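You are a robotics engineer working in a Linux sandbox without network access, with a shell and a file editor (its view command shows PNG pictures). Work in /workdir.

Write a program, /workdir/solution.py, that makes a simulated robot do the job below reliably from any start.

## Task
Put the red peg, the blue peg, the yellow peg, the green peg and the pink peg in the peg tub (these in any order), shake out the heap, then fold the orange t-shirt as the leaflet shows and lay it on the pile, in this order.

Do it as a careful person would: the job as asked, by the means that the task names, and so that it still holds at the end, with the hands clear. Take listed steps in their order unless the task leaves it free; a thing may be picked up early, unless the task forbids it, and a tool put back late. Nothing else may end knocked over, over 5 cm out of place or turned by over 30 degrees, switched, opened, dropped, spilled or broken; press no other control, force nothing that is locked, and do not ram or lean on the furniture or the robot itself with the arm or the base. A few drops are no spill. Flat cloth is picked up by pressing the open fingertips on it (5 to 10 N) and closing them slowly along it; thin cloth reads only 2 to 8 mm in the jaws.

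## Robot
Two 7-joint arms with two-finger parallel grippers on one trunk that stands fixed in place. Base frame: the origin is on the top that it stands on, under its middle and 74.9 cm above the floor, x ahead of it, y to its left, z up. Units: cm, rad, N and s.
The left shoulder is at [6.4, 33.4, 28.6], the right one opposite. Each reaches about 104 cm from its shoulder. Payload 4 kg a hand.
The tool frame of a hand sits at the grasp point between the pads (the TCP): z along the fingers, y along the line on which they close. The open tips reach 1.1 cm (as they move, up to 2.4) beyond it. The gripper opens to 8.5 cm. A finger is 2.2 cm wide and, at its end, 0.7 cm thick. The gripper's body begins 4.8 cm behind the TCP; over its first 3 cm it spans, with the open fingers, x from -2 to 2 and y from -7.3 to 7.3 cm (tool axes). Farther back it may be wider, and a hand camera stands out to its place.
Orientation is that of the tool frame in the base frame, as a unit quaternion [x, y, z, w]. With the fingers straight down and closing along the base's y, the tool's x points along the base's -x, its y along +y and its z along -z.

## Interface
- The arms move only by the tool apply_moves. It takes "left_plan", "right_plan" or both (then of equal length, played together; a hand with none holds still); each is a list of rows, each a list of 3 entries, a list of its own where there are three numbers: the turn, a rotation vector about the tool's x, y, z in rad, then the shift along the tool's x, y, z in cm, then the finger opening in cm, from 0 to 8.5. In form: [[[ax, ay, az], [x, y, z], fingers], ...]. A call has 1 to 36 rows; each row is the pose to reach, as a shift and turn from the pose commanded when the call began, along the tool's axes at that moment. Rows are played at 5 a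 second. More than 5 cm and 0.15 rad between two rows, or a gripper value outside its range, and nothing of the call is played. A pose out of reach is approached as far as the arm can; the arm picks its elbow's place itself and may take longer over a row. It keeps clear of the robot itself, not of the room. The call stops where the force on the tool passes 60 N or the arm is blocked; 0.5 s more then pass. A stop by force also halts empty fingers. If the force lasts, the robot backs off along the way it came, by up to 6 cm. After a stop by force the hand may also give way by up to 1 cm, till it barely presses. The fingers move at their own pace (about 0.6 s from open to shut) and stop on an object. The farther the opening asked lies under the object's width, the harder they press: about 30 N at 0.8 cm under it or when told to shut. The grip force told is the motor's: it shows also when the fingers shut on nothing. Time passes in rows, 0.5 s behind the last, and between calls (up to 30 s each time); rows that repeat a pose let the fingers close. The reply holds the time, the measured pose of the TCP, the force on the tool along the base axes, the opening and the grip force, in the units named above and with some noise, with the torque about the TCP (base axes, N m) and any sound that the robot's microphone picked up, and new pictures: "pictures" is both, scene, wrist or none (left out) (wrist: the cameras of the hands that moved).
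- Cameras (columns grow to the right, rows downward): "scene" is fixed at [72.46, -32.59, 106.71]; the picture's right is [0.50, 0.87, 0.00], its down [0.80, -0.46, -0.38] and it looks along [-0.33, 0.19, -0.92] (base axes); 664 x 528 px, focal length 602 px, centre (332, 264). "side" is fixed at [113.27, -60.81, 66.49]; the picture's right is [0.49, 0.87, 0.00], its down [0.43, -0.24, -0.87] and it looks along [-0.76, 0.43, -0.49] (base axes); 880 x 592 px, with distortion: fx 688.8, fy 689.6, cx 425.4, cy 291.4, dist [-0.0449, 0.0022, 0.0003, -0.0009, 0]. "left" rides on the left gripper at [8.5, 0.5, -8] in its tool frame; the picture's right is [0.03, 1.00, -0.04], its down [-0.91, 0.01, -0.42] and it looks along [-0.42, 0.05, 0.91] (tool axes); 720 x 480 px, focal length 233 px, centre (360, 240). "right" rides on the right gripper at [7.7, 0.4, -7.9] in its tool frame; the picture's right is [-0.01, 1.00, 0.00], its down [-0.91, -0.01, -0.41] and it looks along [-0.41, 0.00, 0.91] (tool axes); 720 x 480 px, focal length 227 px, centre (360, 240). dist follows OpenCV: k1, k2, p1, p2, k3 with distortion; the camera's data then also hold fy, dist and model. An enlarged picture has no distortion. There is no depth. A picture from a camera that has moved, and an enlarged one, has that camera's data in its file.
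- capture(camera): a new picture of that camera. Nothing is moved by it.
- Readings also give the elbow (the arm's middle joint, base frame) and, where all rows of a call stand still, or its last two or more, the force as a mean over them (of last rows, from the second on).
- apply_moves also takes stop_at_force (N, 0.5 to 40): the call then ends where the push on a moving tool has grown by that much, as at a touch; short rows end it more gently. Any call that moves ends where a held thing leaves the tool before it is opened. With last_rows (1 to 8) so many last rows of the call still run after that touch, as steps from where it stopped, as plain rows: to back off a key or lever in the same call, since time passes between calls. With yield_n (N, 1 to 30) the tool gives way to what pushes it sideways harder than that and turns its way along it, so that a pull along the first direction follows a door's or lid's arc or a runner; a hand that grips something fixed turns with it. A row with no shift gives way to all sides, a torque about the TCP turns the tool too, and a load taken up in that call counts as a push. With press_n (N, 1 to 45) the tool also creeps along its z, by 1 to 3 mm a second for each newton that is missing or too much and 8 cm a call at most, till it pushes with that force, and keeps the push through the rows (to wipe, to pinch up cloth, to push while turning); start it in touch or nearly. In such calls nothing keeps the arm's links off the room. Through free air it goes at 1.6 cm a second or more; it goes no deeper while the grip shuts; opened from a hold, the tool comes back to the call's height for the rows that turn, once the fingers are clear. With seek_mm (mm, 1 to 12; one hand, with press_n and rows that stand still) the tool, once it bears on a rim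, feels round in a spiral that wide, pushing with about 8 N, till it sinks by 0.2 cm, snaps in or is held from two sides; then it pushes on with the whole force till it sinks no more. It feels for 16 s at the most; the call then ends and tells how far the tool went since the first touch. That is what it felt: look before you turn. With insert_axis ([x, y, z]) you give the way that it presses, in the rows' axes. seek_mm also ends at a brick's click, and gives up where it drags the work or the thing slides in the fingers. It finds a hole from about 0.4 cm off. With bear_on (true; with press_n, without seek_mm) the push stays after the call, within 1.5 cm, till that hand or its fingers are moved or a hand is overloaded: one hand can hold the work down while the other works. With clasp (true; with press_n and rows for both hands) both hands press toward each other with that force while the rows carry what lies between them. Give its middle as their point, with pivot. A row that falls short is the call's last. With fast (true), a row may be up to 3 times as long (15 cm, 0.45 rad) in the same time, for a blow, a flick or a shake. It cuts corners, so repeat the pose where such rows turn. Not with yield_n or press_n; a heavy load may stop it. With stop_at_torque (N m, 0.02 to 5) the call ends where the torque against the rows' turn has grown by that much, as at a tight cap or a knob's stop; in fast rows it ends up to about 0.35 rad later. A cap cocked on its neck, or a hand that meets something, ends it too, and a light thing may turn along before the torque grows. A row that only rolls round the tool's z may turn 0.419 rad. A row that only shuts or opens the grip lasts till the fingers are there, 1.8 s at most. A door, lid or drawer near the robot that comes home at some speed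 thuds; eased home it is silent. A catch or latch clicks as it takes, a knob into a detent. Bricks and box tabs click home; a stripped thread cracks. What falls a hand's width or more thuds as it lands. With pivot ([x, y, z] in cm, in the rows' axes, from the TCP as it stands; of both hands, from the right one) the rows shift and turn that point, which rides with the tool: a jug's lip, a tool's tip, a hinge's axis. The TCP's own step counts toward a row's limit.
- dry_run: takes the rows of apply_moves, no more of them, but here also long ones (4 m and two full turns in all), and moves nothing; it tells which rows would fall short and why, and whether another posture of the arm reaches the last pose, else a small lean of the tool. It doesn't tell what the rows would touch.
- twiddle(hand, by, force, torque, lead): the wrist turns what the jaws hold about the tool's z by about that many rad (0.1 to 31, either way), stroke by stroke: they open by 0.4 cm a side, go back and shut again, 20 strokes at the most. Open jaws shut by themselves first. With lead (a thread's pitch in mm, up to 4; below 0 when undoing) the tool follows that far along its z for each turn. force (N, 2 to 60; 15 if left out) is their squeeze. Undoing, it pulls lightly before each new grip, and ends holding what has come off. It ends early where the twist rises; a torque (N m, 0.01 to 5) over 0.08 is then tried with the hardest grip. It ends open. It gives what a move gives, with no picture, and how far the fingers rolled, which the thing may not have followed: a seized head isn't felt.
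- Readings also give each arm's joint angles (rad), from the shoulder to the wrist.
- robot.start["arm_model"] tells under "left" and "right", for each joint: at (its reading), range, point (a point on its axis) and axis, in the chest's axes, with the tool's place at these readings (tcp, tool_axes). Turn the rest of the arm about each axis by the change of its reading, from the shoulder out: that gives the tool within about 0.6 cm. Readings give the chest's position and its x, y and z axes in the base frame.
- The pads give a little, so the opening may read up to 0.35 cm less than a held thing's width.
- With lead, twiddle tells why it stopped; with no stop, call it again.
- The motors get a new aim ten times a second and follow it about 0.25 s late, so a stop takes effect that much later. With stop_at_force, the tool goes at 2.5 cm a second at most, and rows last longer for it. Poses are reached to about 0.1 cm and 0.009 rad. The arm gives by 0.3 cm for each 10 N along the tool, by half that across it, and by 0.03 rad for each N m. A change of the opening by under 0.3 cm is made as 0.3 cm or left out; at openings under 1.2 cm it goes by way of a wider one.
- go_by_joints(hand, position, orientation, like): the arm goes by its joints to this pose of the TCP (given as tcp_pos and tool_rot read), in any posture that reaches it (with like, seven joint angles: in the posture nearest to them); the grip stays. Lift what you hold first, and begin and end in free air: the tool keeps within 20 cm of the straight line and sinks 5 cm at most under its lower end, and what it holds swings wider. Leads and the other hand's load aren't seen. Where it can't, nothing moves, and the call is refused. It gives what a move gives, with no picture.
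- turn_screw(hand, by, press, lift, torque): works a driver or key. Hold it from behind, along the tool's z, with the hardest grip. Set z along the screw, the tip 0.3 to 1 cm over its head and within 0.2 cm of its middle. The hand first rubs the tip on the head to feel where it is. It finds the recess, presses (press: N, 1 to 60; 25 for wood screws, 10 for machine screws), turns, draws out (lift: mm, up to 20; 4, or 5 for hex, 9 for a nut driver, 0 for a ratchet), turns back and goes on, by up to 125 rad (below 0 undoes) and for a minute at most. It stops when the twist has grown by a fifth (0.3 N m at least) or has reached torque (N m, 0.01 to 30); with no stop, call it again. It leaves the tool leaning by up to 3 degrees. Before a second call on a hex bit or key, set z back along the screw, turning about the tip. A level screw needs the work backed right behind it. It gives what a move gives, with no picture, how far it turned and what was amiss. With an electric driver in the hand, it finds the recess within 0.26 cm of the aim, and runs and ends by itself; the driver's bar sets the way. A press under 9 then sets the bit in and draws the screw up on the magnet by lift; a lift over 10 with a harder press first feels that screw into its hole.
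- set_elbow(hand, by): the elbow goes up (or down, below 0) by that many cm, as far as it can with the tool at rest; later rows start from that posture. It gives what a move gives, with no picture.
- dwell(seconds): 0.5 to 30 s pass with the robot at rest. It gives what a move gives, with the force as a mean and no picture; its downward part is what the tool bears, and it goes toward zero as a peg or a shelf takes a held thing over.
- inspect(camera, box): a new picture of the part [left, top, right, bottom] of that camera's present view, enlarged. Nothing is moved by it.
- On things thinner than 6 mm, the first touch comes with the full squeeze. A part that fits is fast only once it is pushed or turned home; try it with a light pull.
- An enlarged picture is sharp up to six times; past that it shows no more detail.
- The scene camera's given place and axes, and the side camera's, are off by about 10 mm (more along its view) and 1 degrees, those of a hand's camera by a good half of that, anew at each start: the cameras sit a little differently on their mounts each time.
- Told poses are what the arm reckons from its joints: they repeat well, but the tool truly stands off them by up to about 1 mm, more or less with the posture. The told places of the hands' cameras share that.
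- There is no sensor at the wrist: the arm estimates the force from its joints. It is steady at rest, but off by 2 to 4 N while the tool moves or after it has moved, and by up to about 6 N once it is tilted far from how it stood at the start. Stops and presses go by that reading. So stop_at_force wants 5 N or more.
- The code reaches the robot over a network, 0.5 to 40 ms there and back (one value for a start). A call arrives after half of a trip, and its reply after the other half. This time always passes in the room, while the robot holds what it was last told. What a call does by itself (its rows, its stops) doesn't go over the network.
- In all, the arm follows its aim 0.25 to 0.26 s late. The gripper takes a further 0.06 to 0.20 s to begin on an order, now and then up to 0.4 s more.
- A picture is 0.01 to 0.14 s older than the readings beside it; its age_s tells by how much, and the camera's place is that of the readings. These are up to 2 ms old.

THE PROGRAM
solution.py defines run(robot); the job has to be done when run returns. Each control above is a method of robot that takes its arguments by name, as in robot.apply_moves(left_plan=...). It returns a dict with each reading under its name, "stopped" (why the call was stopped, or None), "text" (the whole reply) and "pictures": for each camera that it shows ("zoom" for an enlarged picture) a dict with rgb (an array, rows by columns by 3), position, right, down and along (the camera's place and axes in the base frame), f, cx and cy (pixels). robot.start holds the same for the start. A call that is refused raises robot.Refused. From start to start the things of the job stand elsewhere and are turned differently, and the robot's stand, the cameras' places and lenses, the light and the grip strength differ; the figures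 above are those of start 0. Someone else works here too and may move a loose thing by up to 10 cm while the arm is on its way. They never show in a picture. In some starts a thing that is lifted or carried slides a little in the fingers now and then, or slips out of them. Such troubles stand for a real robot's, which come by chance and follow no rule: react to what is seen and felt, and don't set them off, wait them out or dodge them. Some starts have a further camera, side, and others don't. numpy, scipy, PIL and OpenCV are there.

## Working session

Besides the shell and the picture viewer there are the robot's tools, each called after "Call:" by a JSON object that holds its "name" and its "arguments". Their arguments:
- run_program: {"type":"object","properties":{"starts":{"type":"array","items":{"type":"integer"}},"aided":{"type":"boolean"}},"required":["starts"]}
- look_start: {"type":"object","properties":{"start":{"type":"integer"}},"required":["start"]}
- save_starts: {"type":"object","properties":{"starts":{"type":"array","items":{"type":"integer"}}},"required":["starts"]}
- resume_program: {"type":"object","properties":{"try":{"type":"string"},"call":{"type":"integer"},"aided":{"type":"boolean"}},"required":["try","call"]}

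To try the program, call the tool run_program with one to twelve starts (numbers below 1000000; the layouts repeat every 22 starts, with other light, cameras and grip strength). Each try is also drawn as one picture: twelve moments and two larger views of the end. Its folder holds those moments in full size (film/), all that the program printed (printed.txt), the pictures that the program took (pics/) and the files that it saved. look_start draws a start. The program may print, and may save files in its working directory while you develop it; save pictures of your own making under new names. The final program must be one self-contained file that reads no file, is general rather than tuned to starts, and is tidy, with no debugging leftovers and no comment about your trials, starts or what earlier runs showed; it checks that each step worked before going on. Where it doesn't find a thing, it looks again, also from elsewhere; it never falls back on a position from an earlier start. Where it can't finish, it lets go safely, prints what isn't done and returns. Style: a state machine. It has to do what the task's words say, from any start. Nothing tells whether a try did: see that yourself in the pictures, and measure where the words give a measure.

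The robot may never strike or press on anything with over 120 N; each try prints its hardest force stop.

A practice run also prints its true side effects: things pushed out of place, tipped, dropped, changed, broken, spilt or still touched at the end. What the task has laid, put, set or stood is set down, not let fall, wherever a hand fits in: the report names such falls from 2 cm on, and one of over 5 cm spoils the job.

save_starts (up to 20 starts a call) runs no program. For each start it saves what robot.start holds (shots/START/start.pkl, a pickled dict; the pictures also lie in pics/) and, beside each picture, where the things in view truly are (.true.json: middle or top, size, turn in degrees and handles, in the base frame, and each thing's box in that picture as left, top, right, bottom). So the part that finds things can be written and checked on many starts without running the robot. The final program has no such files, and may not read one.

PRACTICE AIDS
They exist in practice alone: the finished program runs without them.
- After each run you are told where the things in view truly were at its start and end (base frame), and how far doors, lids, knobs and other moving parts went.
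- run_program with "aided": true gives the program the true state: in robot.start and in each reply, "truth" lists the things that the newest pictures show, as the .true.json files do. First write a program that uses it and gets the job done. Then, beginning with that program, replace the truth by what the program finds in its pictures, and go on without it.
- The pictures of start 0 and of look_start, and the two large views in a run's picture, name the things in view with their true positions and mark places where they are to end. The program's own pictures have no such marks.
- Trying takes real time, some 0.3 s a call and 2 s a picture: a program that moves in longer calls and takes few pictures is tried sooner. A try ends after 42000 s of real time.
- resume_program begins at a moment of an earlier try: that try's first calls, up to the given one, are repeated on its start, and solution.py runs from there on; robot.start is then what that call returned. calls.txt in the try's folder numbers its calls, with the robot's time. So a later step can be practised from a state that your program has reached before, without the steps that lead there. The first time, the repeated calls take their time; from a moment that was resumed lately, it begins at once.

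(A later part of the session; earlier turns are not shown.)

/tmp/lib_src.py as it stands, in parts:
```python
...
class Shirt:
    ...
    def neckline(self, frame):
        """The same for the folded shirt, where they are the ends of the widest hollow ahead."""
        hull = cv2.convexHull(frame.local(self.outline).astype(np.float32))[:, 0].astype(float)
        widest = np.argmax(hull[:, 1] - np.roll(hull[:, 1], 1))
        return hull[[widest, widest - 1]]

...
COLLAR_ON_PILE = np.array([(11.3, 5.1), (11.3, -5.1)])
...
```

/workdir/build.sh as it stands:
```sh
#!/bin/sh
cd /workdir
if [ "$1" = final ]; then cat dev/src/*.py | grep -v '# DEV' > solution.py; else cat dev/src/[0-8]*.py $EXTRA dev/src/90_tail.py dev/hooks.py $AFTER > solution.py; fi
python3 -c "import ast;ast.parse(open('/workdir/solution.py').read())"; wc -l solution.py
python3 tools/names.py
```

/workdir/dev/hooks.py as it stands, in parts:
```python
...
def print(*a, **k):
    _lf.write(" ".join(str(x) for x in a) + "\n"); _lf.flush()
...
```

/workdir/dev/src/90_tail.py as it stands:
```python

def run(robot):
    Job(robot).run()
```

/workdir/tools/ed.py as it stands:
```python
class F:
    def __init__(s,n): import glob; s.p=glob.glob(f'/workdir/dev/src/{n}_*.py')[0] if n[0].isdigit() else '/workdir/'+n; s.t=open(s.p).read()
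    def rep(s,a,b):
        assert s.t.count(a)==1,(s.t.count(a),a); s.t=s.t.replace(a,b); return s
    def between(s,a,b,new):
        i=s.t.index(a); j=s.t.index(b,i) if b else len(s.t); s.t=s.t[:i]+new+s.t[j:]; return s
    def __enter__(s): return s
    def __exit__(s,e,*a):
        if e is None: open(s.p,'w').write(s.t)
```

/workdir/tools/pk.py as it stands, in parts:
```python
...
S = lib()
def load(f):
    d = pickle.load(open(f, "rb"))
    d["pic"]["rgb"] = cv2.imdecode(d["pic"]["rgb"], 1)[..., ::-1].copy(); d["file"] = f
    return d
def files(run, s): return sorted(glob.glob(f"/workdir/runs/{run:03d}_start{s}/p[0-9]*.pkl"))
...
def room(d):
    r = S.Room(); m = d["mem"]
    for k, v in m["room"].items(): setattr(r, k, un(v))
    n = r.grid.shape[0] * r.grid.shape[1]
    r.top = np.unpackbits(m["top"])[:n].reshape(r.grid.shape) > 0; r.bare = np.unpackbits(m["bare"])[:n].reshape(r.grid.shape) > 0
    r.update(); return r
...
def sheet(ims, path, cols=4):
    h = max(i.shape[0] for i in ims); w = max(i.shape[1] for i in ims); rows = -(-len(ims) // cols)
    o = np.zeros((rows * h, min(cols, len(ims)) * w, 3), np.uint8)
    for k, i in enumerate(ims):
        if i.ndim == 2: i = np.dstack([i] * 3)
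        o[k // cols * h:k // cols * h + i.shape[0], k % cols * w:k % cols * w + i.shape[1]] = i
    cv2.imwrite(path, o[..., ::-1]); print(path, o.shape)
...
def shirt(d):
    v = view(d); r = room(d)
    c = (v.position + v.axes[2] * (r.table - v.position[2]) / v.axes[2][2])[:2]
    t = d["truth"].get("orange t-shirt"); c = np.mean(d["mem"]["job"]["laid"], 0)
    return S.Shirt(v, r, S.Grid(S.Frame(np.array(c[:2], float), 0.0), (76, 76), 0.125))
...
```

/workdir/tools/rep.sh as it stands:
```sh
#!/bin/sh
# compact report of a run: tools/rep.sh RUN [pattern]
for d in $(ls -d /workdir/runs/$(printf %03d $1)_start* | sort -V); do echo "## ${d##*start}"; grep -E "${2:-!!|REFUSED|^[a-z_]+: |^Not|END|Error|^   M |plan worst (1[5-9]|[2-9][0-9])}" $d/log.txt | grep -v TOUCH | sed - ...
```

View /workdir/view/a.png

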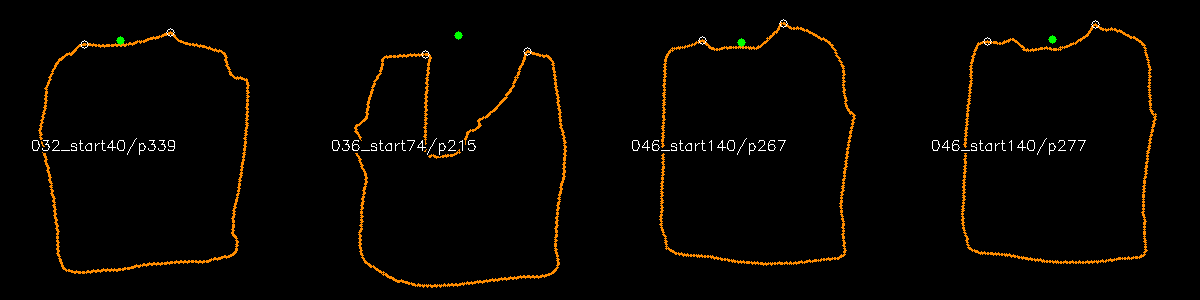

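```bash
cd /workdir && python3 - <<'E'
import sys; sys.path.insert(0,'tools')
from ed import F
with F('70') as f:
    f.rep("off_middle = np.abs(shirt.neckline(frame) - COLLAR_ON_PILE)[:, 1].max()","off_middle = abs(shirt.neckline(frame)[:, 1].mean())")
    f.rep("off_middle < 2.4","off_middle < 2.3")
E
ls -d runs/*start16 runs/*start38 runs/*start60 runs/*start82 runs/*start104 runs/*start126 2>/dev/null; grep -h '^== \|^   M\|^[a-z_]*: \|^Not\|   room\|   bench' runs/036_start82/log.txt | sed -n '/study_pile/,$p' | sed 's/^== \([a-z_]*\) t=\([0-9]*\).* c/\1@\2c/' | cut -c1-230 | awk '/^ /{print "\n"$0; next}{printf "%s ",$0}' | grep -v '^$' | cut -c1-400 | head -20; python3 - <<'E'
import sys; sys.path.insert(0,'/workdir/tools')
from pk import *
d=load(files(36,82)[-1]); print({k:(v.get('centre'),v.get('yaw')) for k,v in d['truth'].items() if 'peg' not in k or 'board' in k})
r=room(d); im=np.dstack([r.top*60+np.minimum(r.heights*20,190), r.top*110+r.floor*100, r.top*60]).astype(np.uint8)[::-1,::-1]; im=cv2.resize(im,(570,570),interpolation=0)
for p in (*S.POSTS,r.heap): cv2.circle(im,(int(285-3*p[1]),int(285-3*(p[0]-45))),18,(255,255,255),1)
a=[cv2.imread(f)[...,::-1] for f in sorted(glob.glob('/workdir/shots/16/pics/*scene.png'))[:1]]
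sheet([im]+a,'/workdir/view/a.png',2)
E
```

```text
runs/023_start16
runs/036_start82
study_pile@36c16 study_pile: the arms can't get there recover@36c16 clear_hands@36c16 study_pile@42c19 study_pile: the arms can't get there recover@42c19 clear_hands@42c19 study_pile@44c20 study_pile: the arms can't get there recover@44c20 clear_hands@44c20 study_pile@45c21 
   room {'table': np.float64(-0.8918031852696936), 'leaflet': ([35.2, -3.6], 229), 'pile': ([-22.7, -0.2], 128), 'board': ([34.9, 51.7], 124), 'tub': ([34.9, 51.7], 124), 'heap': array([14.42920354, 14.37610619])}
survey@45c21 
   room {'table': np.float64(-0.8918031852696936), 'leaflet': ([34.0, -5.0], 231), 'pile': ([-23.5, -0.9], 128), 'board': ([34.9, 51.7], 124), 'tub': ([34.9, 51.7], 124), 'heap': array([13.02232143, 14.73214286])}
touch_table@60c32 
   room {'table': np.float64(-0.8901468456971114), 'leaflet': ([34.0, -5.0], 231), 'pile': ([-23.5, -0.9], 128), 'board': ([34.9, 51.7], 124), 'tub': ([34.9, 51.7], 124), 'heap': array([13.02232143, 14.73214286])}
study_pile@74c37 
   room {'table': np.float64(-0.8901468456971114), 'leaflet': ([34.0, -5.0], 231), 'pile': ([-23.5, -0.9], 128), 'board': ([34.9, 51.7], 124), 'tub': ([34.9, 51.7], 124), 'heap': array([13.02232143, 14.73214286])}
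survey@74c37 
   room {'table': np.float64(-0.8901468456971114), 'leaflet': ([33.5, -4.8], 231), 'pile': ([-23.5, -0.9], 128), 'board': ([34.9, 51.7], 124), 'tub': ([34.9, 51.7], 124), 'heap': array([13.11674009, 14.67621145])}
touch_table@88c48 
   room {'table': np.float64(-0.8992102897289939), 'leaflet': ([33.5, -4.8], 231), 'pile': ([-23.5, -0.9], 128), 'board': ([34.9, 51.7], 124), 'tub': ([34.9, 51.7], 124), 'heap': array([13.11674009, 14.67621145])}
study_pile@105c53 
   room {'table': np.float64(-0.8992102897289939), 'leaflet': ([33.5, -4.8], 231), 'pile': ([-23.5, -0.9], 128), 'board': ([34.9, 51.7], 124), 'tub': ([34.9, 51.7], 124), 'heap': array([13.11674009, 14.67621145])}
survey@105c53 
   room {'table': np.float64(-0.8992102897289939), 'leaflet': ([33.5, -4.8], 231), 'pile': ([-23.5, -0.9], 128), 'board': ([34.9, 51.7], 124), 'tub': ([34.9, 51.7], 124), 'heap': array([13.11674009, 14.67621145])}
stop@105c53 clear_hands@105c53 Not done: put the pegs in the tub; shake out the heap; fold the t-shirt; lay it neatly on the pile 
{'orange t-shirt': ([14.3, 14.5, 2.2], None), 'folding leaflet': ([33.6, -5.3, 12.3], -130.0), 'peg board': ([35.4, 51.3, -0.5], -145.0), 'drip timer body': ([42.2, -12.4, -11.5], -139.0), 'filter parts board': ([71.2, 24.4, -13.8], -139.0)}
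/workdir/view/a.png (570, 1328, 3)
```

View /workdir/view/a.png

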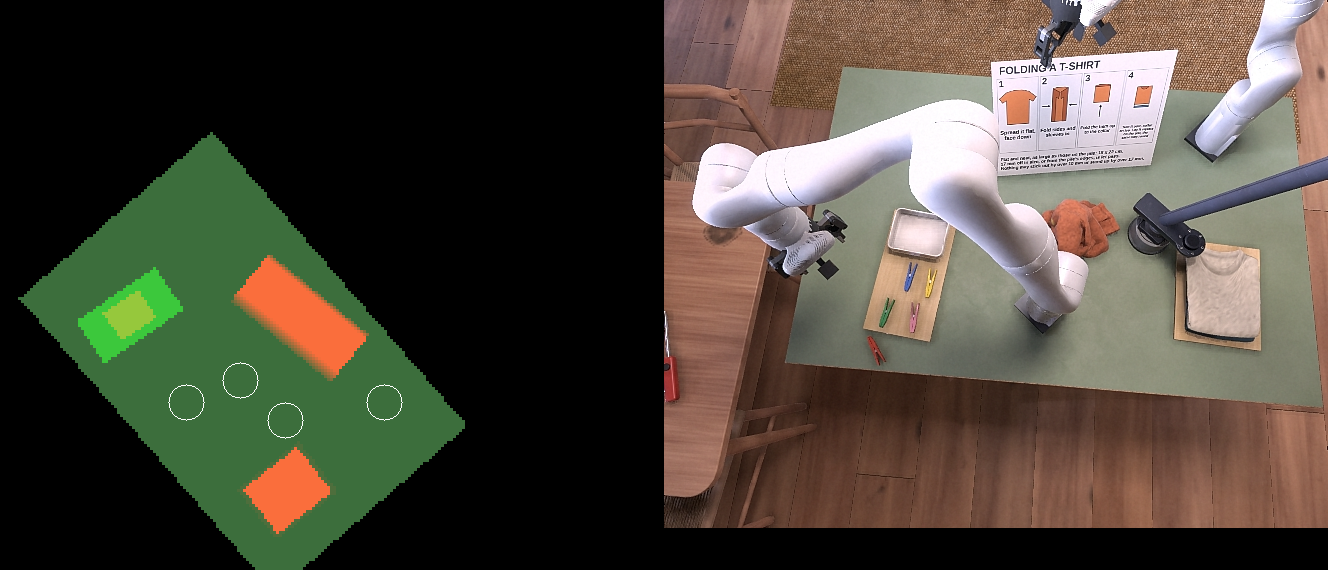

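```bash
cd /workdir && cp -r dev/src bak/src40 && cat dev/cap3.py && sed -i 's/1000/850/' dev/cap3.py && AFTER="dev/cap3.py" ./build.sh
```

```text
# ======== development cap
_logged2 = Arms.call
def _capped(self, control, **kw):
    if _S["t"] > 1000: raise RuntimeError("CAP")
    return _logged2(self, control, **kw)
Arms.call = _capped
2444 solution.py
undefined spot pt 679
```

Call:
{"name": "run_program", "arguments": {"starts": [144,145,146,147,148,149,150,151,152,153,155], "aided": true}}

```text
start 144: the program ran to its end; ended at 505 s after 271 calls; force stops 0; side effects: none; picture: runs/047_start144/film.png
truly, at the start (base frame, cm): red peg middle [22.8, -24.0, 1.3], turned 99.0 degrees; peg tub inside top [27.3, -12.1, 1.1], turned 5.0 degrees; blue peg middle [14.2, -20.4, 0.4], turned -75.0 degrees; yellow peg middle [33.6, -23.4, 1.3], turned 96.0 degrees; green peg middle [16.3, -33.8, 0.4], turned -85.0 degrees; pink peg middle [33.8, -37.1, 1.3], turned 52.0 degrees; orange t-shirt middle [58.2, -2.5, 2.9], its own corners (two of the hem, then the upper outer ends) [[56.5, -10.3, -0.1], [57.7, -3.1, -0.1], [69.1, -0.5, -0.1], [49.3, -5.7, -0.1]], the middle of its top edge [62.7, 4.9, 0.3], 20% lying open; folding leaflet middle [56.2, 25.0, 13.0], turned 1.0 degrees; peg tub middle [27.3, -12.1, 2.5], turned 5.0 degrees
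truly, at the end (base frame, cm): red peg middle [23.1, -12.3, 1.7], turned 97.0 degrees; peg tub inside top [27.3, -12.1, 1.1], turned 5.0 degrees; blue peg middle [27.2, -12.4, 1.7], turned -84.0 degrees; yellow peg middle [30.7, -11.7, 1.7], turned 94.0 degrees; green peg middle [25.6, -12.5, 1.7], turned -89.0 degrees; pink peg middle [28.7, -11.9, 1.8], turned 95.0 degrees; orange t-shirt middle [89.6, -19.0, 6.1], its own corners (two of the hem, then the upper outer ends) [[81.9, -13.1, 5.7], [95.2, -12.9, 5.8], [88.3, -12.5, 5.5], [80.5, -14.9, 7.9]], the middle of its top edge [90.4, -7.7, 5.0], 30% lying open; folding leaflet middle [56.2, 25.0, 13.0], turned 1.0 degrees

start 145: the program ran to its end; ended at 478 s after 251 calls; force stops 0; side effects: none; picture: runs/047_start145/film.png
truly, at the start (base frame, cm): red peg middle [19.2, -19.5, 1.4], turned 93.0 degrees; peg tub inside top [24.8, -8.1, 1.2], turned -1.0 degrees; blue peg middle [24.6, -19.3, 1.4], turned 87.0 degrees; yellow peg middle [30.0, -20.0, 1.4], turned 90.0 degrees; green peg middle [10.7, -22.5, 0.5], turned -122.0 degrees; pink peg middle [26.4, -32.7, 1.4], turned 157.0 degrees; orange t-shirt middle [53.9, -0.2, 3.1], its own corners (two of the hem, then the upper outer ends) [[55.0, -8.0, 0.0], [53.6, -0.9, 0.0], [63.3, 5.6, 0.0], [46.6, -6.2, 0.0]], the middle of its top edge [55.4, 8.4, 0.4], 21% lying open; folding leaflet middle [51.3, 25.2, 13.2], turned 2.0 degrees; peg tub middle [24.8, -8.1, 2.6], turned -1.0 degrees; peg board middle [24.6, -18.1, 0.4], turned -1.0 degrees
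truly, at the end (base frame, cm): red peg middle [27.9, -8.3, 1.8], turned 88.0 degrees; peg tub inside top [24.6, -8.1, 1.2], turned -1.0 degrees; blue peg middle [21.1, -8.4, 1.8], turned 91.0 degrees; yellow peg middle [24.3, -8.1, 1.8], turned 90.0 degrees; green peg middle [22.7, -8.1, 1.8], turned -90.0 degrees; pink peg middle [25.8, -8.3, 2.0], turned 88.0 degrees; orange t-shirt middle [98.4, -14.7, 6.4], its own corners (two of the hem, then the upper outer ends) [[91.8, -6.2, 5.3], [99.8, -8.0, 5.1], [97.3, -8.2, 6.8], [90.1, -13.0, 6.3]], the middle of its top edge [95.8, -3.5, 5.1], 28% lying open; folding leaflet middle [51.3, 25.2, 13.2], turned 2.0 degrees

start 146: the program ran to its end; ended at 545 s after 282 calls; force stops 0; side effects: none; picture: runs/047_start146/film.png
truly, at the start (base frame, cm): red peg middle [28.3, -26.7, 1.0], turned -177.0 degrees; peg tub inside top [16.9, -21.2, 0.8], turned 89.0 degrees; blue peg middle [28.1, -21.3, 1.0], turned 177.0 degrees; yellow peg middle [28.7, -15.9, 1.0], turned -180.0 degrees; green peg middle [40.9, -32.4, 0.6], turned -117.0 degrees; pink peg middle [24.2, -35.0, 0.1], turned -87.0 degrees; orange t-shirt middle [10.0, 15.5, 2.7], its own corners (two of the hem, then the upper outer ends) [[17.8, 16.6, -0.4], [10.7, 15.2, -0.4], [4.3, 25.0, -0.4], [16.0, 8.3, -0.4]], the middle of its top edge [1.4, 17.1, 0.0], 21% lying open; peg board middle [26.9, -21.3, 0.0], turned 89.0 degrees
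truly, at the end (base frame, cm): red peg middle [16.9, -18.7, 1.4], turned 174.0 degrees; peg tub inside top [17.0, -20.5, 0.8], turned 88.0 degrees; blue peg middle [16.9, -16.8, 1.4], turned 172.0 degrees; yellow peg middle [17.0, -24.4, 1.4], turned -178.0 degrees; green peg middle [16.4, -22.2, 1.4], turned 177.0 degrees; pink peg middle [16.8, -20.3, 1.4], turned 178.0 degrees; orange t-shirt middle [31.6, 41.3, 5.8], its own corners (two of the hem, then the upper outer ends) [[25.5, 33.4, 5.2], [22.5, 40.0, 5.5], [22.4, 44.3, 6.0], [31.7, 34.4, 5.5]], the middle of its top edge [22.4, 34.6, 4.7], 28% lying open; folded cream t-shirt middle [29.8, 41.0, 3.5], turned 120.0 degrees; folded blue t-shirt middle [29.6, 42.2, 1.4], turned 117.0 degrees; pile board middle [29.7, 41.5, 0.0], turned 119.0 degrees

start 147: the program ran to its end; ended at 520 s after 289 calls; force stops 0; side effects: none; picture: runs/047_start147/film.png
truly, at the start (base frame, cm): red peg middle [19.2, -37.5, 0.1], turned -40.0 degrees; peg tub inside top [28.3, -10.6, 0.8], turned 5.0 degrees; blue peg middle [29.3, -21.8, 1.0], turned 93.0 degrees; yellow peg middle [34.7, -21.9, 1.0], turned 96.0 degrees; green peg middle [17.1, -28.4, 0.1], turned 114.0 degrees; pink peg middle [33.6, -36.8, 0.8], turned -141.0 degrees; orange t-shirt middle [65.0, 1.7, 2.6], its own corners (two of the hem, then the upper outer ends) [[65.5, -6.2, -0.4], [64.7, 1.0, -0.4], [74.8, 6.7, -0.4], [57.4, -3.9, -0.4]], the middle of its top edge [67.2, 10.1, 0.0], 20% lying open; peg tub middle [28.3, -10.6, 2.2], turned 5.0 degrees; folding leaflet middle [52.4, 27.0, 12.7], turned 11.0 degrees; peg board middle [29.2, -20.6, -0.1], turned 5.0 degrees
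truly, at the end (base frame, cm): red peg middle [30.0, -10.8, 1.4], turned -83.0 degrees; peg tub inside top [28.3, -10.6, 0.8], turned 5.0 degrees; blue peg middle [24.6, -11.1, 1.4], turned 98.0 degrees; yellow peg middle [32.1, -10.1, 1.4], turned 96.0 degrees; green peg middle [28.3, -10.8, 1.4], turned 99.0 degrees; pink peg middle [26.4, -10.9, 1.7], turned -82.0 degrees; orange t-shirt middle [97.4, -14.2, 5.9], its own corners (two of the hem, then the upper outer ends) [[87.6, -6.7, 4.8], [102.8, -6.3, 5.0], [101.8, -8.5, 5.6], [91.8, -11.5, 6.1]], the middle of its top edge [95.8, -2.7, 4.7], 29% lying open; folding leaflet middle [52.4, 27.0, 12.7], turned 11.0 degrees

start 148: the program ran to its end; ended at 323 s after 174 calls; force stops 0; side effects: none; picture: runs/047_start148/film.png
truly, at the start (base frame, cm): red peg middle [27.1, 70.4, -0.4], turned 165.0 degrees; peg tub inside top [41.1, 43.1, 0.3], turned -145.0 degrees; blue peg middle [34.7, 52.3, 0.5], turned -57.0 degrees; yellow peg middle [29.9, 49.7, 0.5], turned -54.0 degrees; green peg middle [32.0, 62.5, 0.5], turned -61.0 degrees; pink peg middle [26.3, 58.4, 0.5], turned -48.0 degrees; orange t-shirt middle [14.3, 14.5, 2.2], its own corners (two of the hem, then the upper outer ends) [[10.1, 21.3, -0.8], [14.3, 15.3, -0.8], [8.0, 5.5, -0.9], [18.5, 23.0, -0.9]], the middle of its top edge [16.3, 6.1, -0.5], 21% lying open; folding leaflet middle [33.6, -5.3, 12.3], turned -130.0 degrees; peg board middle [35.4, 51.3, -0.5], turned -145.0 degrees
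truly, at the end (base frame, cm): red peg middle [42.2, 44.3, 0.9], turned 126.0 degrees; peg tub inside top [41.1, 43.0, 0.3], turned -145.0 degrees; blue peg middle [37.5, 40.6, 0.9], turned 131.0 degrees; yellow peg middle [43.7, 45.1, 0.9], turned -55.0 degrees; green peg middle [39.7, 41.7, 0.9], turned -58.0 degrees; pink peg middle [40.8, 43.2, 0.9], turned -53.0 degrees; orange t-shirt middle [14.3, 14.5, 2.2], its own corners (two of the hem, then the upper outer ends) [[10.1, 21.3, -0.8], [14.3, 15.3, -0.8], [8.0, 5.5, -0.9], [18.5, 23.0, -0.9]], the middle of its top edge [16.3, 6.1, -0.5], 21% lying open; peg tub middle [41.1, 43.0, 1.7], turned -145.0 degrees; peg board middle [35.4, 51.3, -0.5], turned -145.0 degrees

start 149: the program ran to its end; ended at 521 s after 277 calls; force stops 0; side effects: none; picture: runs/047_start149/film.png
truly, at the start (base frame, cm): red peg middle [17.6, -30.3, 0.5], turned 8.0 degrees; peg tub inside top [19.4, -16.7, 1.2], turned 86.0 degrees; blue peg middle [30.6, -17.4, 1.4], turned 174.0 degrees; yellow peg middle [31.5, -12.1, 1.4], turned 177.0 degrees; green peg middle [46.7, -25.5, 0.7], turned -118.0 degrees; pink peg middle [43.1, -13.9, 1.4], turned -83.0 degrees; orange t-shirt middle [14.9, 16.5, 3.1], its own corners (two of the hem, then the upper outer ends) [[22.7, 18.0, 0.1], [15.6, 16.2, 0.1], [8.7, 25.6, 0.0], [21.4, 9.6, 0.0]], the middle of its top edge [6.3, 17.6, 0.4], 21% lying open; peg board middle [29.4, -17.3, 0.4], turned 86.0 degrees
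truly, at the end (base frame, cm): red peg middle [20.1, -16.9, 1.8], turned -2.0 degrees; peg tub inside top [20.0, -16.5, 1.2], turned 85.0 degrees; blue peg middle [19.8, -20.0, 1.8], turned 173.0 degrees; yellow peg middle [20.4, -12.9, 1.8], turned 176.0 degrees; green peg middle [20.0, -14.3, 2.0], turned 179.0 degrees; pink peg middle [20.2, -18.5, 1.8], turned -7.0 degrees; orange t-shirt middle [37.7, 45.4, 6.6], its own corners (two of the hem, then the upper outer ends) [[31.5, 39.7, 5.7], [29.2, 46.1, 5.9], [34.0, 51.1, 7.3], [35.0, 39.6, 6.4]], the middle of its top edge [26.5, 43.2, 5.1], 25% lying open; folded cream t-shirt middle [37.5, 45.5, 3.9], turned 101.0 degrees; folded blue t-shirt middle [37.3, 45.7, 1.8], turned 99.0 degrees; pile board middle [37.5, 46.0, 0.4], turned 100.0 degrees

start 150: the program ran to its end; ended at 446 s after 239 calls; force stops 0; side effects: none; picture: runs/047_start150/film.png
truly, at the start (base frame, cm): red peg middle [15.6, -35.0, -0.1], turned -84.0 degrees; peg tub inside top [24.6, -10.0, 0.6], turned 5.0 degrees; blue peg middle [25.7, -21.1, 0.8], turned 93.0 degrees; yellow peg middle [31.1, -21.2, 0.8], turned 96.0 degrees; green peg middle [12.2, -11.9, -0.1], turned -64.0 degrees; pink peg middle [29.8, -33.6, 0.8], turned -19.0 degrees; orange t-shirt middle [57.8, 0.1, 2.5], its own corners (two of the hem, then the upper outer ends) [[61.3, -7.1, -0.5], [57.8, -0.7, -0.5], [65.1, 8.4, -0.6], [52.8, -7.9, -0.6]], the middle of its top edge [56.7, 8.7, -0.2], 21% lying open; folding leaflet middle [49.3, 25.9, 12.6], turned 0.0 degrees; peg tub middle [24.6, -10.0, 2.0], turned 5.0 degrees; peg board middle [25.5, -20.0, -0.2], turned 5.0 degrees
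truly, at the end (base frame, cm): red peg middle [26.5, -10.5, 1.4], turned -85.0 degrees; peg tub inside top [24.6, -10.0, 0.6], turned 5.0 degrees; blue peg middle [24.5, -9.8, 1.2], turned 98.0 degrees; yellow peg middle [28.1, -9.5, 1.2], turned 97.0 degrees; green peg middle [21.2, -10.5, 1.2], turned -86.0 degrees; pink peg middle [23.1, -10.9, 1.2], turned -84.0 degrees; orange t-shirt middle [83.5, -11.7, 6.0], its own corners (two of the hem, then the upper outer ends) [[76.5, -6.9, 4.9], [82.7, -2.9, 4.5], [80.5, -5.7, 6.2], [74.5, -12.2, 6.4]], the middle of its top edge [77.9, -1.7, 4.5], 26% lying open; folding leaflet middle [49.3, 25.9, 12.6], turned 0.0 degrees

start 151: the program ran to its end; ended at 585 s after 315 calls; force stops 0; side effects: none; picture: runs/047_start151/film.png
truly, at the start (base frame, cm): red peg middle [27.7, -31.4, -0.1], turned 29.0 degrees; peg tub inside top [19.2, -18.0, 0.6], turned 89.0 degrees; blue peg middle [30.4, -18.3, 0.8], turned 177.0 degrees; yellow peg middle [31.1, -12.9, 0.8], turned 180.0 degrees; green peg middle [43.2, -26.7, 0.8], turned -85.0 degrees; pink peg middle [40.3, -15.1, 0.8], turned -174.0 degrees; orange t-shirt middle [13.1, 16.2, 2.5], its own corners (two of the hem, then the upper outer ends) [[20.7, 18.4, -0.5], [13.9, 16.0, -0.5], [6.1, 24.7, -0.6], [20.2, 9.9, -0.6]], the middle of its top edge [4.5, 16.5, -0.2], 20% lying open; peg board middle [29.2, -18.2, -0.2], turned 89.0 degrees
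truly, at the end (base frame, cm): red peg middle [19.3, -17.7, 1.2], turned 1.0 degrees; peg tub inside top [19.2, -17.9, 0.6], turned 89.0 degrees; blue peg middle [19.1, -14.3, 1.2], turned 178.0 degrees; yellow peg middle [19.1, -21.4, 1.2], turned -179.0 degrees; green peg middle [19.2, -16.2, 1.2], turned -179.0 degrees; pink peg middle [19.1, -19.6, 1.2], turned 178.0 degrees; orange t-shirt middle [31.4, 46.3, 5.7], its own corners (two of the hem, then the upper outer ends) [[24.5, 40.4, 4.8], [22.1, 47.6, 4.8], [27.0, 49.5, 5.3], [29.3, 36.9, 5.8]], the middle of its top edge [20.2, 43.7, 4.6], 28% lying open; folded cream t-shirt middle [30.2, 46.6, 3.3], turned 103.0 degrees; folded blue t-shirt middle [30.0, 46.8, 1.2], turned 100.0 degrees; pile board middle [30.3, 47.1, -0.2], turned 101.0 degrees

start 152: the program ran to its end; ended at 762 s after 364 calls; force stops 0; side effects: wa green on the floor; wa green was dropped, not set down; picture: runs/047_start152/film.png
truly, at the start (base frame, cm): red peg middle [23.6, -16.3, 0.7], turned 177.0 degrees; peg tub inside top [12.8, -9.6, 0.5], turned 83.0 degrees; blue peg middle [24.0, -10.9, 0.7], turned 171.0 degrees; yellow peg middle [25.2, -5.6, 0.7], turned 174.0 degrees; green peg middle [35.2, -25.9, -0.2], turned -60.0 degrees; pink peg middle [36.7, -9.6, 0.7], turned 91.0 degrees; orange t-shirt middle [30.9, 19.6, 2.1], its own corners (two of the hem, then the upper outer ends) [[38.4, 20.2, 0.0], [34.6, 20.8, -0.6], [28.4, 30.7, -0.7], [37.5, 17.4, -0.7]], the middle of its top edge [24.6, 22.5, -0.7], 19% lying open
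truly, at the end (base frame, cm): red peg middle [14.7, -5.8, 1.1], turned 169.0 degrees; peg tub inside top [14.1, -9.1, 0.5], turned 79.0 degrees; blue peg middle [13.2, -13.2, 1.1], turned 164.0 degrees; yellow peg middle [14.0, -9.1, 1.1], turned 171.0 degrees; green peg middle [4.2, -77.8, -74.2], turned -43.0 degrees; pink peg middle [13.4, -11.3, 1.3], turned 169.0 degrees; orange t-shirt middle [29.0, 53.0, 5.5], its own corners (two of the hem, then the upper outer ends) [[21.4, 46.0, 4.4], [21.2, 56.9, 5.0], [28.9, 58.4, 5.4], [25.3, 48.2, 5.0]], the middle of its top edge [17.0, 51.5, 4.4], 28% lying open; folded cream t-shirt middle [27.9, 53.0, 3.2], turned 97.0 degrees; folded blue t-shirt middle [27.7, 53.2, 1.1], turned 94.0 degrees; pile board middle [28.0, 53.5, -0.3], turned 95.0 degrees

start 153: the program ran to its end; ended at 456 s after 250 calls; force stops 0; side effects: none; picture: runs/047_start153/film.png
truly, at the start (base frame, cm): red peg middle [53.8, -44.2, 1.1], turned 178.0 degrees; peg tub inside top [42.9, -37.6, 0.9], turned 84.0 degrees; blue peg middle [54.1, -38.8, 1.1], turned 172.0 degrees; yellow peg middle [51.4, -52.3, 0.2], turned 130.0 degrees; green peg middle [69.0, -36.5, 1.1], turned 72.0 degrees; pink peg middle [64.8, -53.6, 0.2], turned 45.0 degrees; orange t-shirt middle [37.7, -8.3, 2.8], its own corners (two of the hem, then the upper outer ends) [[45.6, -8.1, -0.2], [38.4, -8.7, -0.2], [33.1, 1.7, -0.3], [42.9, -16.2, -0.3]], the middle of its top edge [29.4, -5.8, 0.2], 21% lying open; peg tub middle [42.9, -37.6, 2.3], turned 84.0 degrees; peg board middle [52.9, -38.7, 0.1], turned 84.0 degrees; folding leaflet middle [16.3, 0.2, 12.9], turned 83.0 degrees
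truly, at the end (base frame, cm): red peg middle [43.5, -34.3, 1.5], turned 174.0 degrees; peg tub inside top [43.0, -37.6, 0.9], turned 84.0 degrees; blue peg middle [43.0, -41.3, 1.5], turned 179.0 degrees; yellow peg middle [43.2, -37.0, 1.5], turned 168.0 degrees; green peg middle [43.0, -39.6, 1.5], turned 175.0 degrees; pink peg middle [43.3, -35.9, 2.7], turned 175.0 degrees; orange t-shirt middle [58.3, 29.8, 6.1], its own corners (two of the hem, then the upper outer ends) [[49.4, 24.7, 5.0], [49.6, 31.2, 5.7], [53.6, 35.9, 6.7], [58.3, 25.0, 5.7]], the middle of its top edge [48.1, 28.7, 4.9], 26% lying open; peg tub middle [43.0, -37.6, 2.3], turned 84.0 degrees; peg board middle [52.9, -38.7, 0.1], turned 84.0 degrees; folded cream t-shirt middle [57.4, 30.3, 3.7], turned 92.0 degrees; folded blue t-shirt middle [57.2, 30.6, 1.5], turned 90.0 degrees; pile board middle [57.5, 30.8, 0.1], turned 91.0 degrees

start 155: the program ran to its end; ended at 574 s after 285 calls; force stops 0; side effects: none; picture: runs/047_start155/film.png
truly, at the start (base frame, cm): red peg middle [28.8, -25.5, 0.5], turned -38.0 degrees; peg tub inside top [17.0, -11.9, 1.2], turned 92.0 degrees; blue peg middle [28.2, -11.6, 1.4], turned 180.0 degrees; yellow peg middle [28.6, -6.1, 1.4], turned -177.0 degrees; green peg middle [41.6, -24.9, 0.5], turned -125.0 degrees; pink peg middle [41.7, -8.0, 1.4], turned -109.0 degrees; orange t-shirt middle [5.4, 15.9, 3.1], its own corners (two of the hem, then the upper outer ends) [[13.3, 16.8, 0.0], [6.1, 15.6, 0.0], [0.0, 25.5, 0.0], [11.3, 8.5, 0.0]], the middle of its top edge [-3.0, 17.7, 0.4], 20% lying open; peg board middle [27.0, -11.6, 0.4], turned 92.0 degrees; peg tub middle [17.0, -11.9, 2.6], turned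 92.0 degrees
truly, at the end (base frame, cm): red peg middle [18.0, -11.8, 1.8], turned 2.0 degrees; peg tub inside top [18.0, -11.8, 1.2], turned 92.0 degrees; blue peg middle [17.6, -7.7, 1.8], turned -180.0 degrees; yellow peg middle [18.0, -15.5, 1.8], turned -176.0 degrees; green peg middle [17.9, -13.6, 1.8], turned -180.0 degrees; pink peg middle [17.8, -10.2, 1.8], turned -178.0 degrees; orange t-shirt middle [28.3, 51.1, 6.5], its own corners (two of the hem, then the upper outer ends) [[23.8, 48.3, 5.4], [20.0, 52.7, 5.5], [21.5, 57.3, 5.8], [20.6, 47.6, 6.3]], the middle of its top edge [16.3, 48.4, 5.1], 29% lying open; folded cream t-shirt middle [26.5, 50.7, 3.9], turned 105.0 degrees; folded blue t-shirt middle [26.2, 50.8, 1.8], turned 103.0 degrees; pile board middle [26.4, 51.2, 0.4], turned 104.0 degrees
```

```bash
cd /workdir && W=170 tools/rep.sh 47 '!!|REFUSED|^[a-z_]+: |^Not|END|Error|^   M c[0-9]+ check_pile' | grep -v 'TOUCH\|CAP\|!! hardest' | sed 's/ at \[.*//' | uniq -c
```

```text
      1 ## 144
      1 M c228 check_pile collar=0.928 length=23.4 width=19.8 dv=0.159 du=0.111 turn=3.9 edges=1.32 out=0.677 pull=1.96 nu=1.83 nv=11.7
      1 c234 apply_m8 L[88.3,-3.9,8] h-38 l[32,-25] o0.0 F[3,-1,1] sw5 !! stopped in row 5 (left hand): the held thing left the tool
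      1 straighten: what was held left the fingers
      1 M c243 check_pile collar=0.934 length=23 width=19.7 dv=0.116 du=0.00315 turn=3.17 edges=1.01 out=0.737 pull=1.92 nu=1.58 nv=11.7
      1 M c253 check_pile collar=0.189 length=22.5 width=19.6 dv=-0.176 du=-0.229 turn=-0.14 edges=0.623 out=0.967 pull=0.924 nu=-0.446 nv=11.1
      1 END t=504.8 real=4862 cpu=44
      1 ## 145
      1 M c227 check_pile collar=1.19 length=23.2 width=18.6 dv=0.313 du=-0.183 turn=-1.58 edges=0.727 out=0.348 pull=0.908 nu=0.697 nv=11.6
      1 END t=478.1 real=4227 cpu=44
      1 ## 146
      1 M c249 check_pile collar=0.806 length=23.4 width=18.4 dv=-0.353 du=0.55 turn=0.726 edges=0.959 out=0.048 pull=1.47 nu=1.5 nv=10.8
      1 END t=545.0 real=4553 cpu=57
      1 ## 147
      1 M c227 check_pile collar=0.582 length=22.7 width=19.7 dv=-1.08 du=1.13 turn=5.7 edges=2.58 out=1.79 pull=3.02 nu=2.83 nv=10.1
      1 M c249 check_pile collar=0.243 length=23.6 width=19 dv=-0.0422 du=0.801 turn=4.91 edges=1.83 out=1.64 pull=2.01 nu=1.58 nv=11.8
      1 M c269 check_pile collar=0.84 length=23.1 width=19 dv=-0.203 du=0.575 turn=2.59 edges=1.15 out=1.35 pull=0.474 nu=0.263 nv=11.5
      1 END t=520.3 real=5267 cpu=46
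      1 ## 148
      6 study_pile: the arms can't get there
      1 Not done: shake out the heap; fold the t-shirt; lay it neatly on the pile
      1 END t=323.0 real=450 cpu=30
      1 ## 149
      1 c84 apply_m2 R[46.7,-25.9,6] h62 l[0,0] o0.48 F[-0,1,-1] sw4 !! stopped in row 2 (right hand): the held thing left the tool
      1 take_peg: what was held left the fingers
      1 c217 apply_m10 L[14.1,-21.3,7.6] h14 l[-12,-7] o3.67 F[-1,2,2] sw22 R[25.8,-25.9,5] h-18 l[-24,7] o3.76 F[0,-0,-1] sw16 !! left hand out of reach: row 10 (row 10: the arm
      1 M c248 check_pile collar=1.51 length=21.5 width=17.2 dv=0.154 du=-0.0973 turn=0.323 edges=1.01 out=0.792 pull=2.02 nu=-1.54 nv=10.8
      1 M c258 check_pile collar=1.44 length=22 width=16.7 dv=1.01 du=0.496 turn=3.1 edges=2.18 out=0.493 pull=0.612 nu=-0.366 nv=11.8
      1 END t=521.0 real=4683 cpu=58
      1 ## 150
      1 M c223 check_pile collar=0.242 length=23.1 width=17.6 dv=0.239 du=-0.325 turn=-1.84 edges=1.36 out=0.617 pull=1.04 nu=-0.438 nv=11.2
      1 END t=445.8 real=3801 cpu=45
      1 ## 151
      1 M c274 check_pile collar=0.252 length=23.3 width=18.5 dv=0.103 du=0.687 turn=3.48 edges=1.61 out=0.178 pull=1.81 nu=1.69 nv=11.5
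      1 M c285 check_pile collar=0.211 length=23.3 width=18.6 dv=0.303 du=0.246 turn=1.61 edges=0.748 out=0.497 pull=0.657 nu=0.356 nv=11.8
      1 END t=585.0 real=5089 cpu=61
      1 ## 152
      1 c147 apply_m1 L[36.3,-23.5,-0.2] h83 l[-0,-5] o0.0 F[-0,1,2] sw5 R[33.6,-46.7,-0.5] h83 l[-8,1] o0.0 F[-0,1,1] sw7 !! heard: thud
      1 M c310 check_pile collar=3.06 length=23.4 width=18.4 dv=-0.157 du=0.363 turn=-2.62 edges=1.17 out=1.06 pull=3.4 nu=-3.09 nv=11
      1 straighten: the cloth left the fingers
      1 M c334 check_pile collar=0.934 length=22.8 width=18.1 dv=-0.00373 du=0.862 turn=2.37 edges=1.76 out=1.18 pull=0.679 nu=0.418 nv=11.9
      1 Not done: put the pegs in the tub
      1 END t=761.5 real=5493 cpu=88
      1 ## 153
      1 M c225 check_pile collar=0.187 length=21.9 width=18.5 dv=-0.798 du=0.333 turn=3.63 edges=1.92 out=0.638 pull=1.86 nu=1.2 nv=9.89
      1 M c235 check_pile collar=0.726 length=22.2 width=18 dv=-0.0331 du=0.437 turn=-1.66 edges=1.19 out=0.436 pull=1.23 nu=0.841 nv=11.1
      1 END t=456.0 real=4487 cpu=45
      1 ## 155
      1 M c239 check_pile collar=0.669 length=22.4 width=18.4 dv=1.09 du=-0.0141 turn=-0.363 edges=1.38 out=0.839 pull=0.954 nu=-0.752 nv=11.9
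      4 return_pile: the arms can't get there
      1 Not done: put the pile back in its place
      1 END t=574.0 real=4079 cpu=64
```

```bash
cd /workdir && grep -n '^==\|!!\|^[a-z_]*: ' runs/047_start152/log.txt | head -80 | cut -c1-200; cat runs/047_start152/printed.txt | tail -20 | cut -c1-300
```

```text
1:== survey t=0 c0
14:== touch_table t=23.5 c11
18:   c15 [47s] t=37.1 apply_m23 R[14.6,9.5,-0.8] h75 l[-0,0] o0.0 F[0,-0,2] sw5 !! stopped in row 17 (right hand): TOUCH
21:== choose_peg t=37.8 c16
25:== take_peg t=45.0 c19
32:== stow_peg t=53.9 c25
39:== choose_peg t=61.3 c31
42:== take_peg t=65.6 c33
49:== stow_peg t=74.5 c39
56:== choose_peg t=81.6 c45
59:== take_peg t=85.6 c47
66:== stow_peg t=94.3 c53
73:== choose_peg t=101.7 c59
76:== take_peg t=105.9 c61
83:== stow_peg t=115.3 c67
90:== choose_peg t=122.7 c73
93:== take_peg t=127.5 c75
97:== choose_peg t=133.7 c78
100:== take_peg t=138.6 c80
103:== choose_peg t=141.6 c82
106:== take_peg t=144.1 c84
109:== choose_peg t=148.1 c86
112:== take_peg t=152.4 c88
115:== choose_peg t=154.8 c90
119:== take_peg t=159.2 c93
122:== choose_peg t=163.2 c95
125:== take_peg t=168.1 c97
128:== choose_peg t=171.1 c99
131:== choose_peg t=174.2 c101
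134:== choose_peg t=178.8 c103
137:== choose_peg t=184.0 c105
140:== choose_peg t=189.0 c107
143:== choose_peg t=193.4 c109
144:== survey t=193.4 c109
157:== touch_table t=209.5 c120
161:   c124 [306s] t=222.7 apply_m23 R[14.5,9.4,-0.8] h75 l[0,0] o0.0 F[0,-1,0] sw6 !! stopped in row 15 (right hand): TOUCH
164:== choose_peg t=223.4 c125
168:== choose_peg t=231.3 c128
171:== choose_peg t=236.0 c130
174:== choose_peg t=240.5 c132
177:== choose_peg t=245.5 c134
180:== choose_peg t=249.3 c136
181:== study_pile t=249.3 c136
185:== make_room t=253.0 c138
194:   c147 [403s] t=277.1 apply_m1 L[36.3,-23.5,-0.2] h83 l[-0,-5] o0.0 F[-0,1,2] sw5 R[33.6,-46.7,-0.5] h83 l[-8,1] o0.0 F[-0,1,1] sw7 !! heard: thud
197:== make_room t=278.4 c148
198:== see_board t=278.4 c148
203:== shake_out t=284.4 c151
207:== trail t=293.1 c154
220:== trail t=320.6 c166
232:== relay t=344.6 c177
237:   c182 [1365s] t=359.4 apply_m5 L[52.3,25.8,37.9] h-45 l[-0,-0] o0.34 F[-1,-0,1] sw0 R[9.2,0.9,38] h-60 l[-15,-13] o0.23 F[0,-0,-0] sw2 !! stopped in row 5 (left hand): TOUCH
243:== judge t=368.5 c187
248:== lay_by_shoulders t=372.2 c190
249:== relay t=372.2 c190
254:   c195 [1766s] t=391.0 apply_m2 L[39.9,0.5,48.2] h-120 l[8,-9] o0.3 F[-6,3,1] sw1 R[11.6,-4.5,48.1] h-61 l[1,-0] o0.34 F[4,0,-0] sw0 !! stopped in row 2 (left hand): TOUCH
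260:== judge t=402.4 c200
265:== lay_by_shoulders t=409.0 c203
266:== relay t=409.0 c203
278:== judge t=437.7 c214
283:== lay_by_shoulders t=443.2 c217
284:== relay t=443.2 c217
290:   c223 [2910s] t=459.4 apply_m2 L[40.7,0.5,47.9] h-0 l[9,-8] o0.34 F[-5,-0,0] sw2 R[11.3,-4.6,47.9] h15 l[-11,14] o0.42 F[3,-0,-0] sw5 !! stopped in row 2 (left hand): TOUCH
296:== judge t=470.7 c228
301:== lay_by_hem t=476.1 c231
302:== relay t=476.1 c231
313:== judge t=499.7 c241
325:== fold_sides t=514.0 c248
350:== fold_hem t=550.7 c266
367:== check_packet t=575.1 c278
373:== fetch_pile t=582.2 c282
374:== see_pile t=582.2 c282
386:== see_pile t=613.2 c292
390:== lay_on_pile t=617.7 c294
405:== check_pile t=650.4 c305
412:== straighten t=666.7 c310
428:straighten: the cloth left the fingers
429:== recover t=693.0 c325
430:== clear_hands t=693.0 c325
434:== check_packet t=698.0 c328
```

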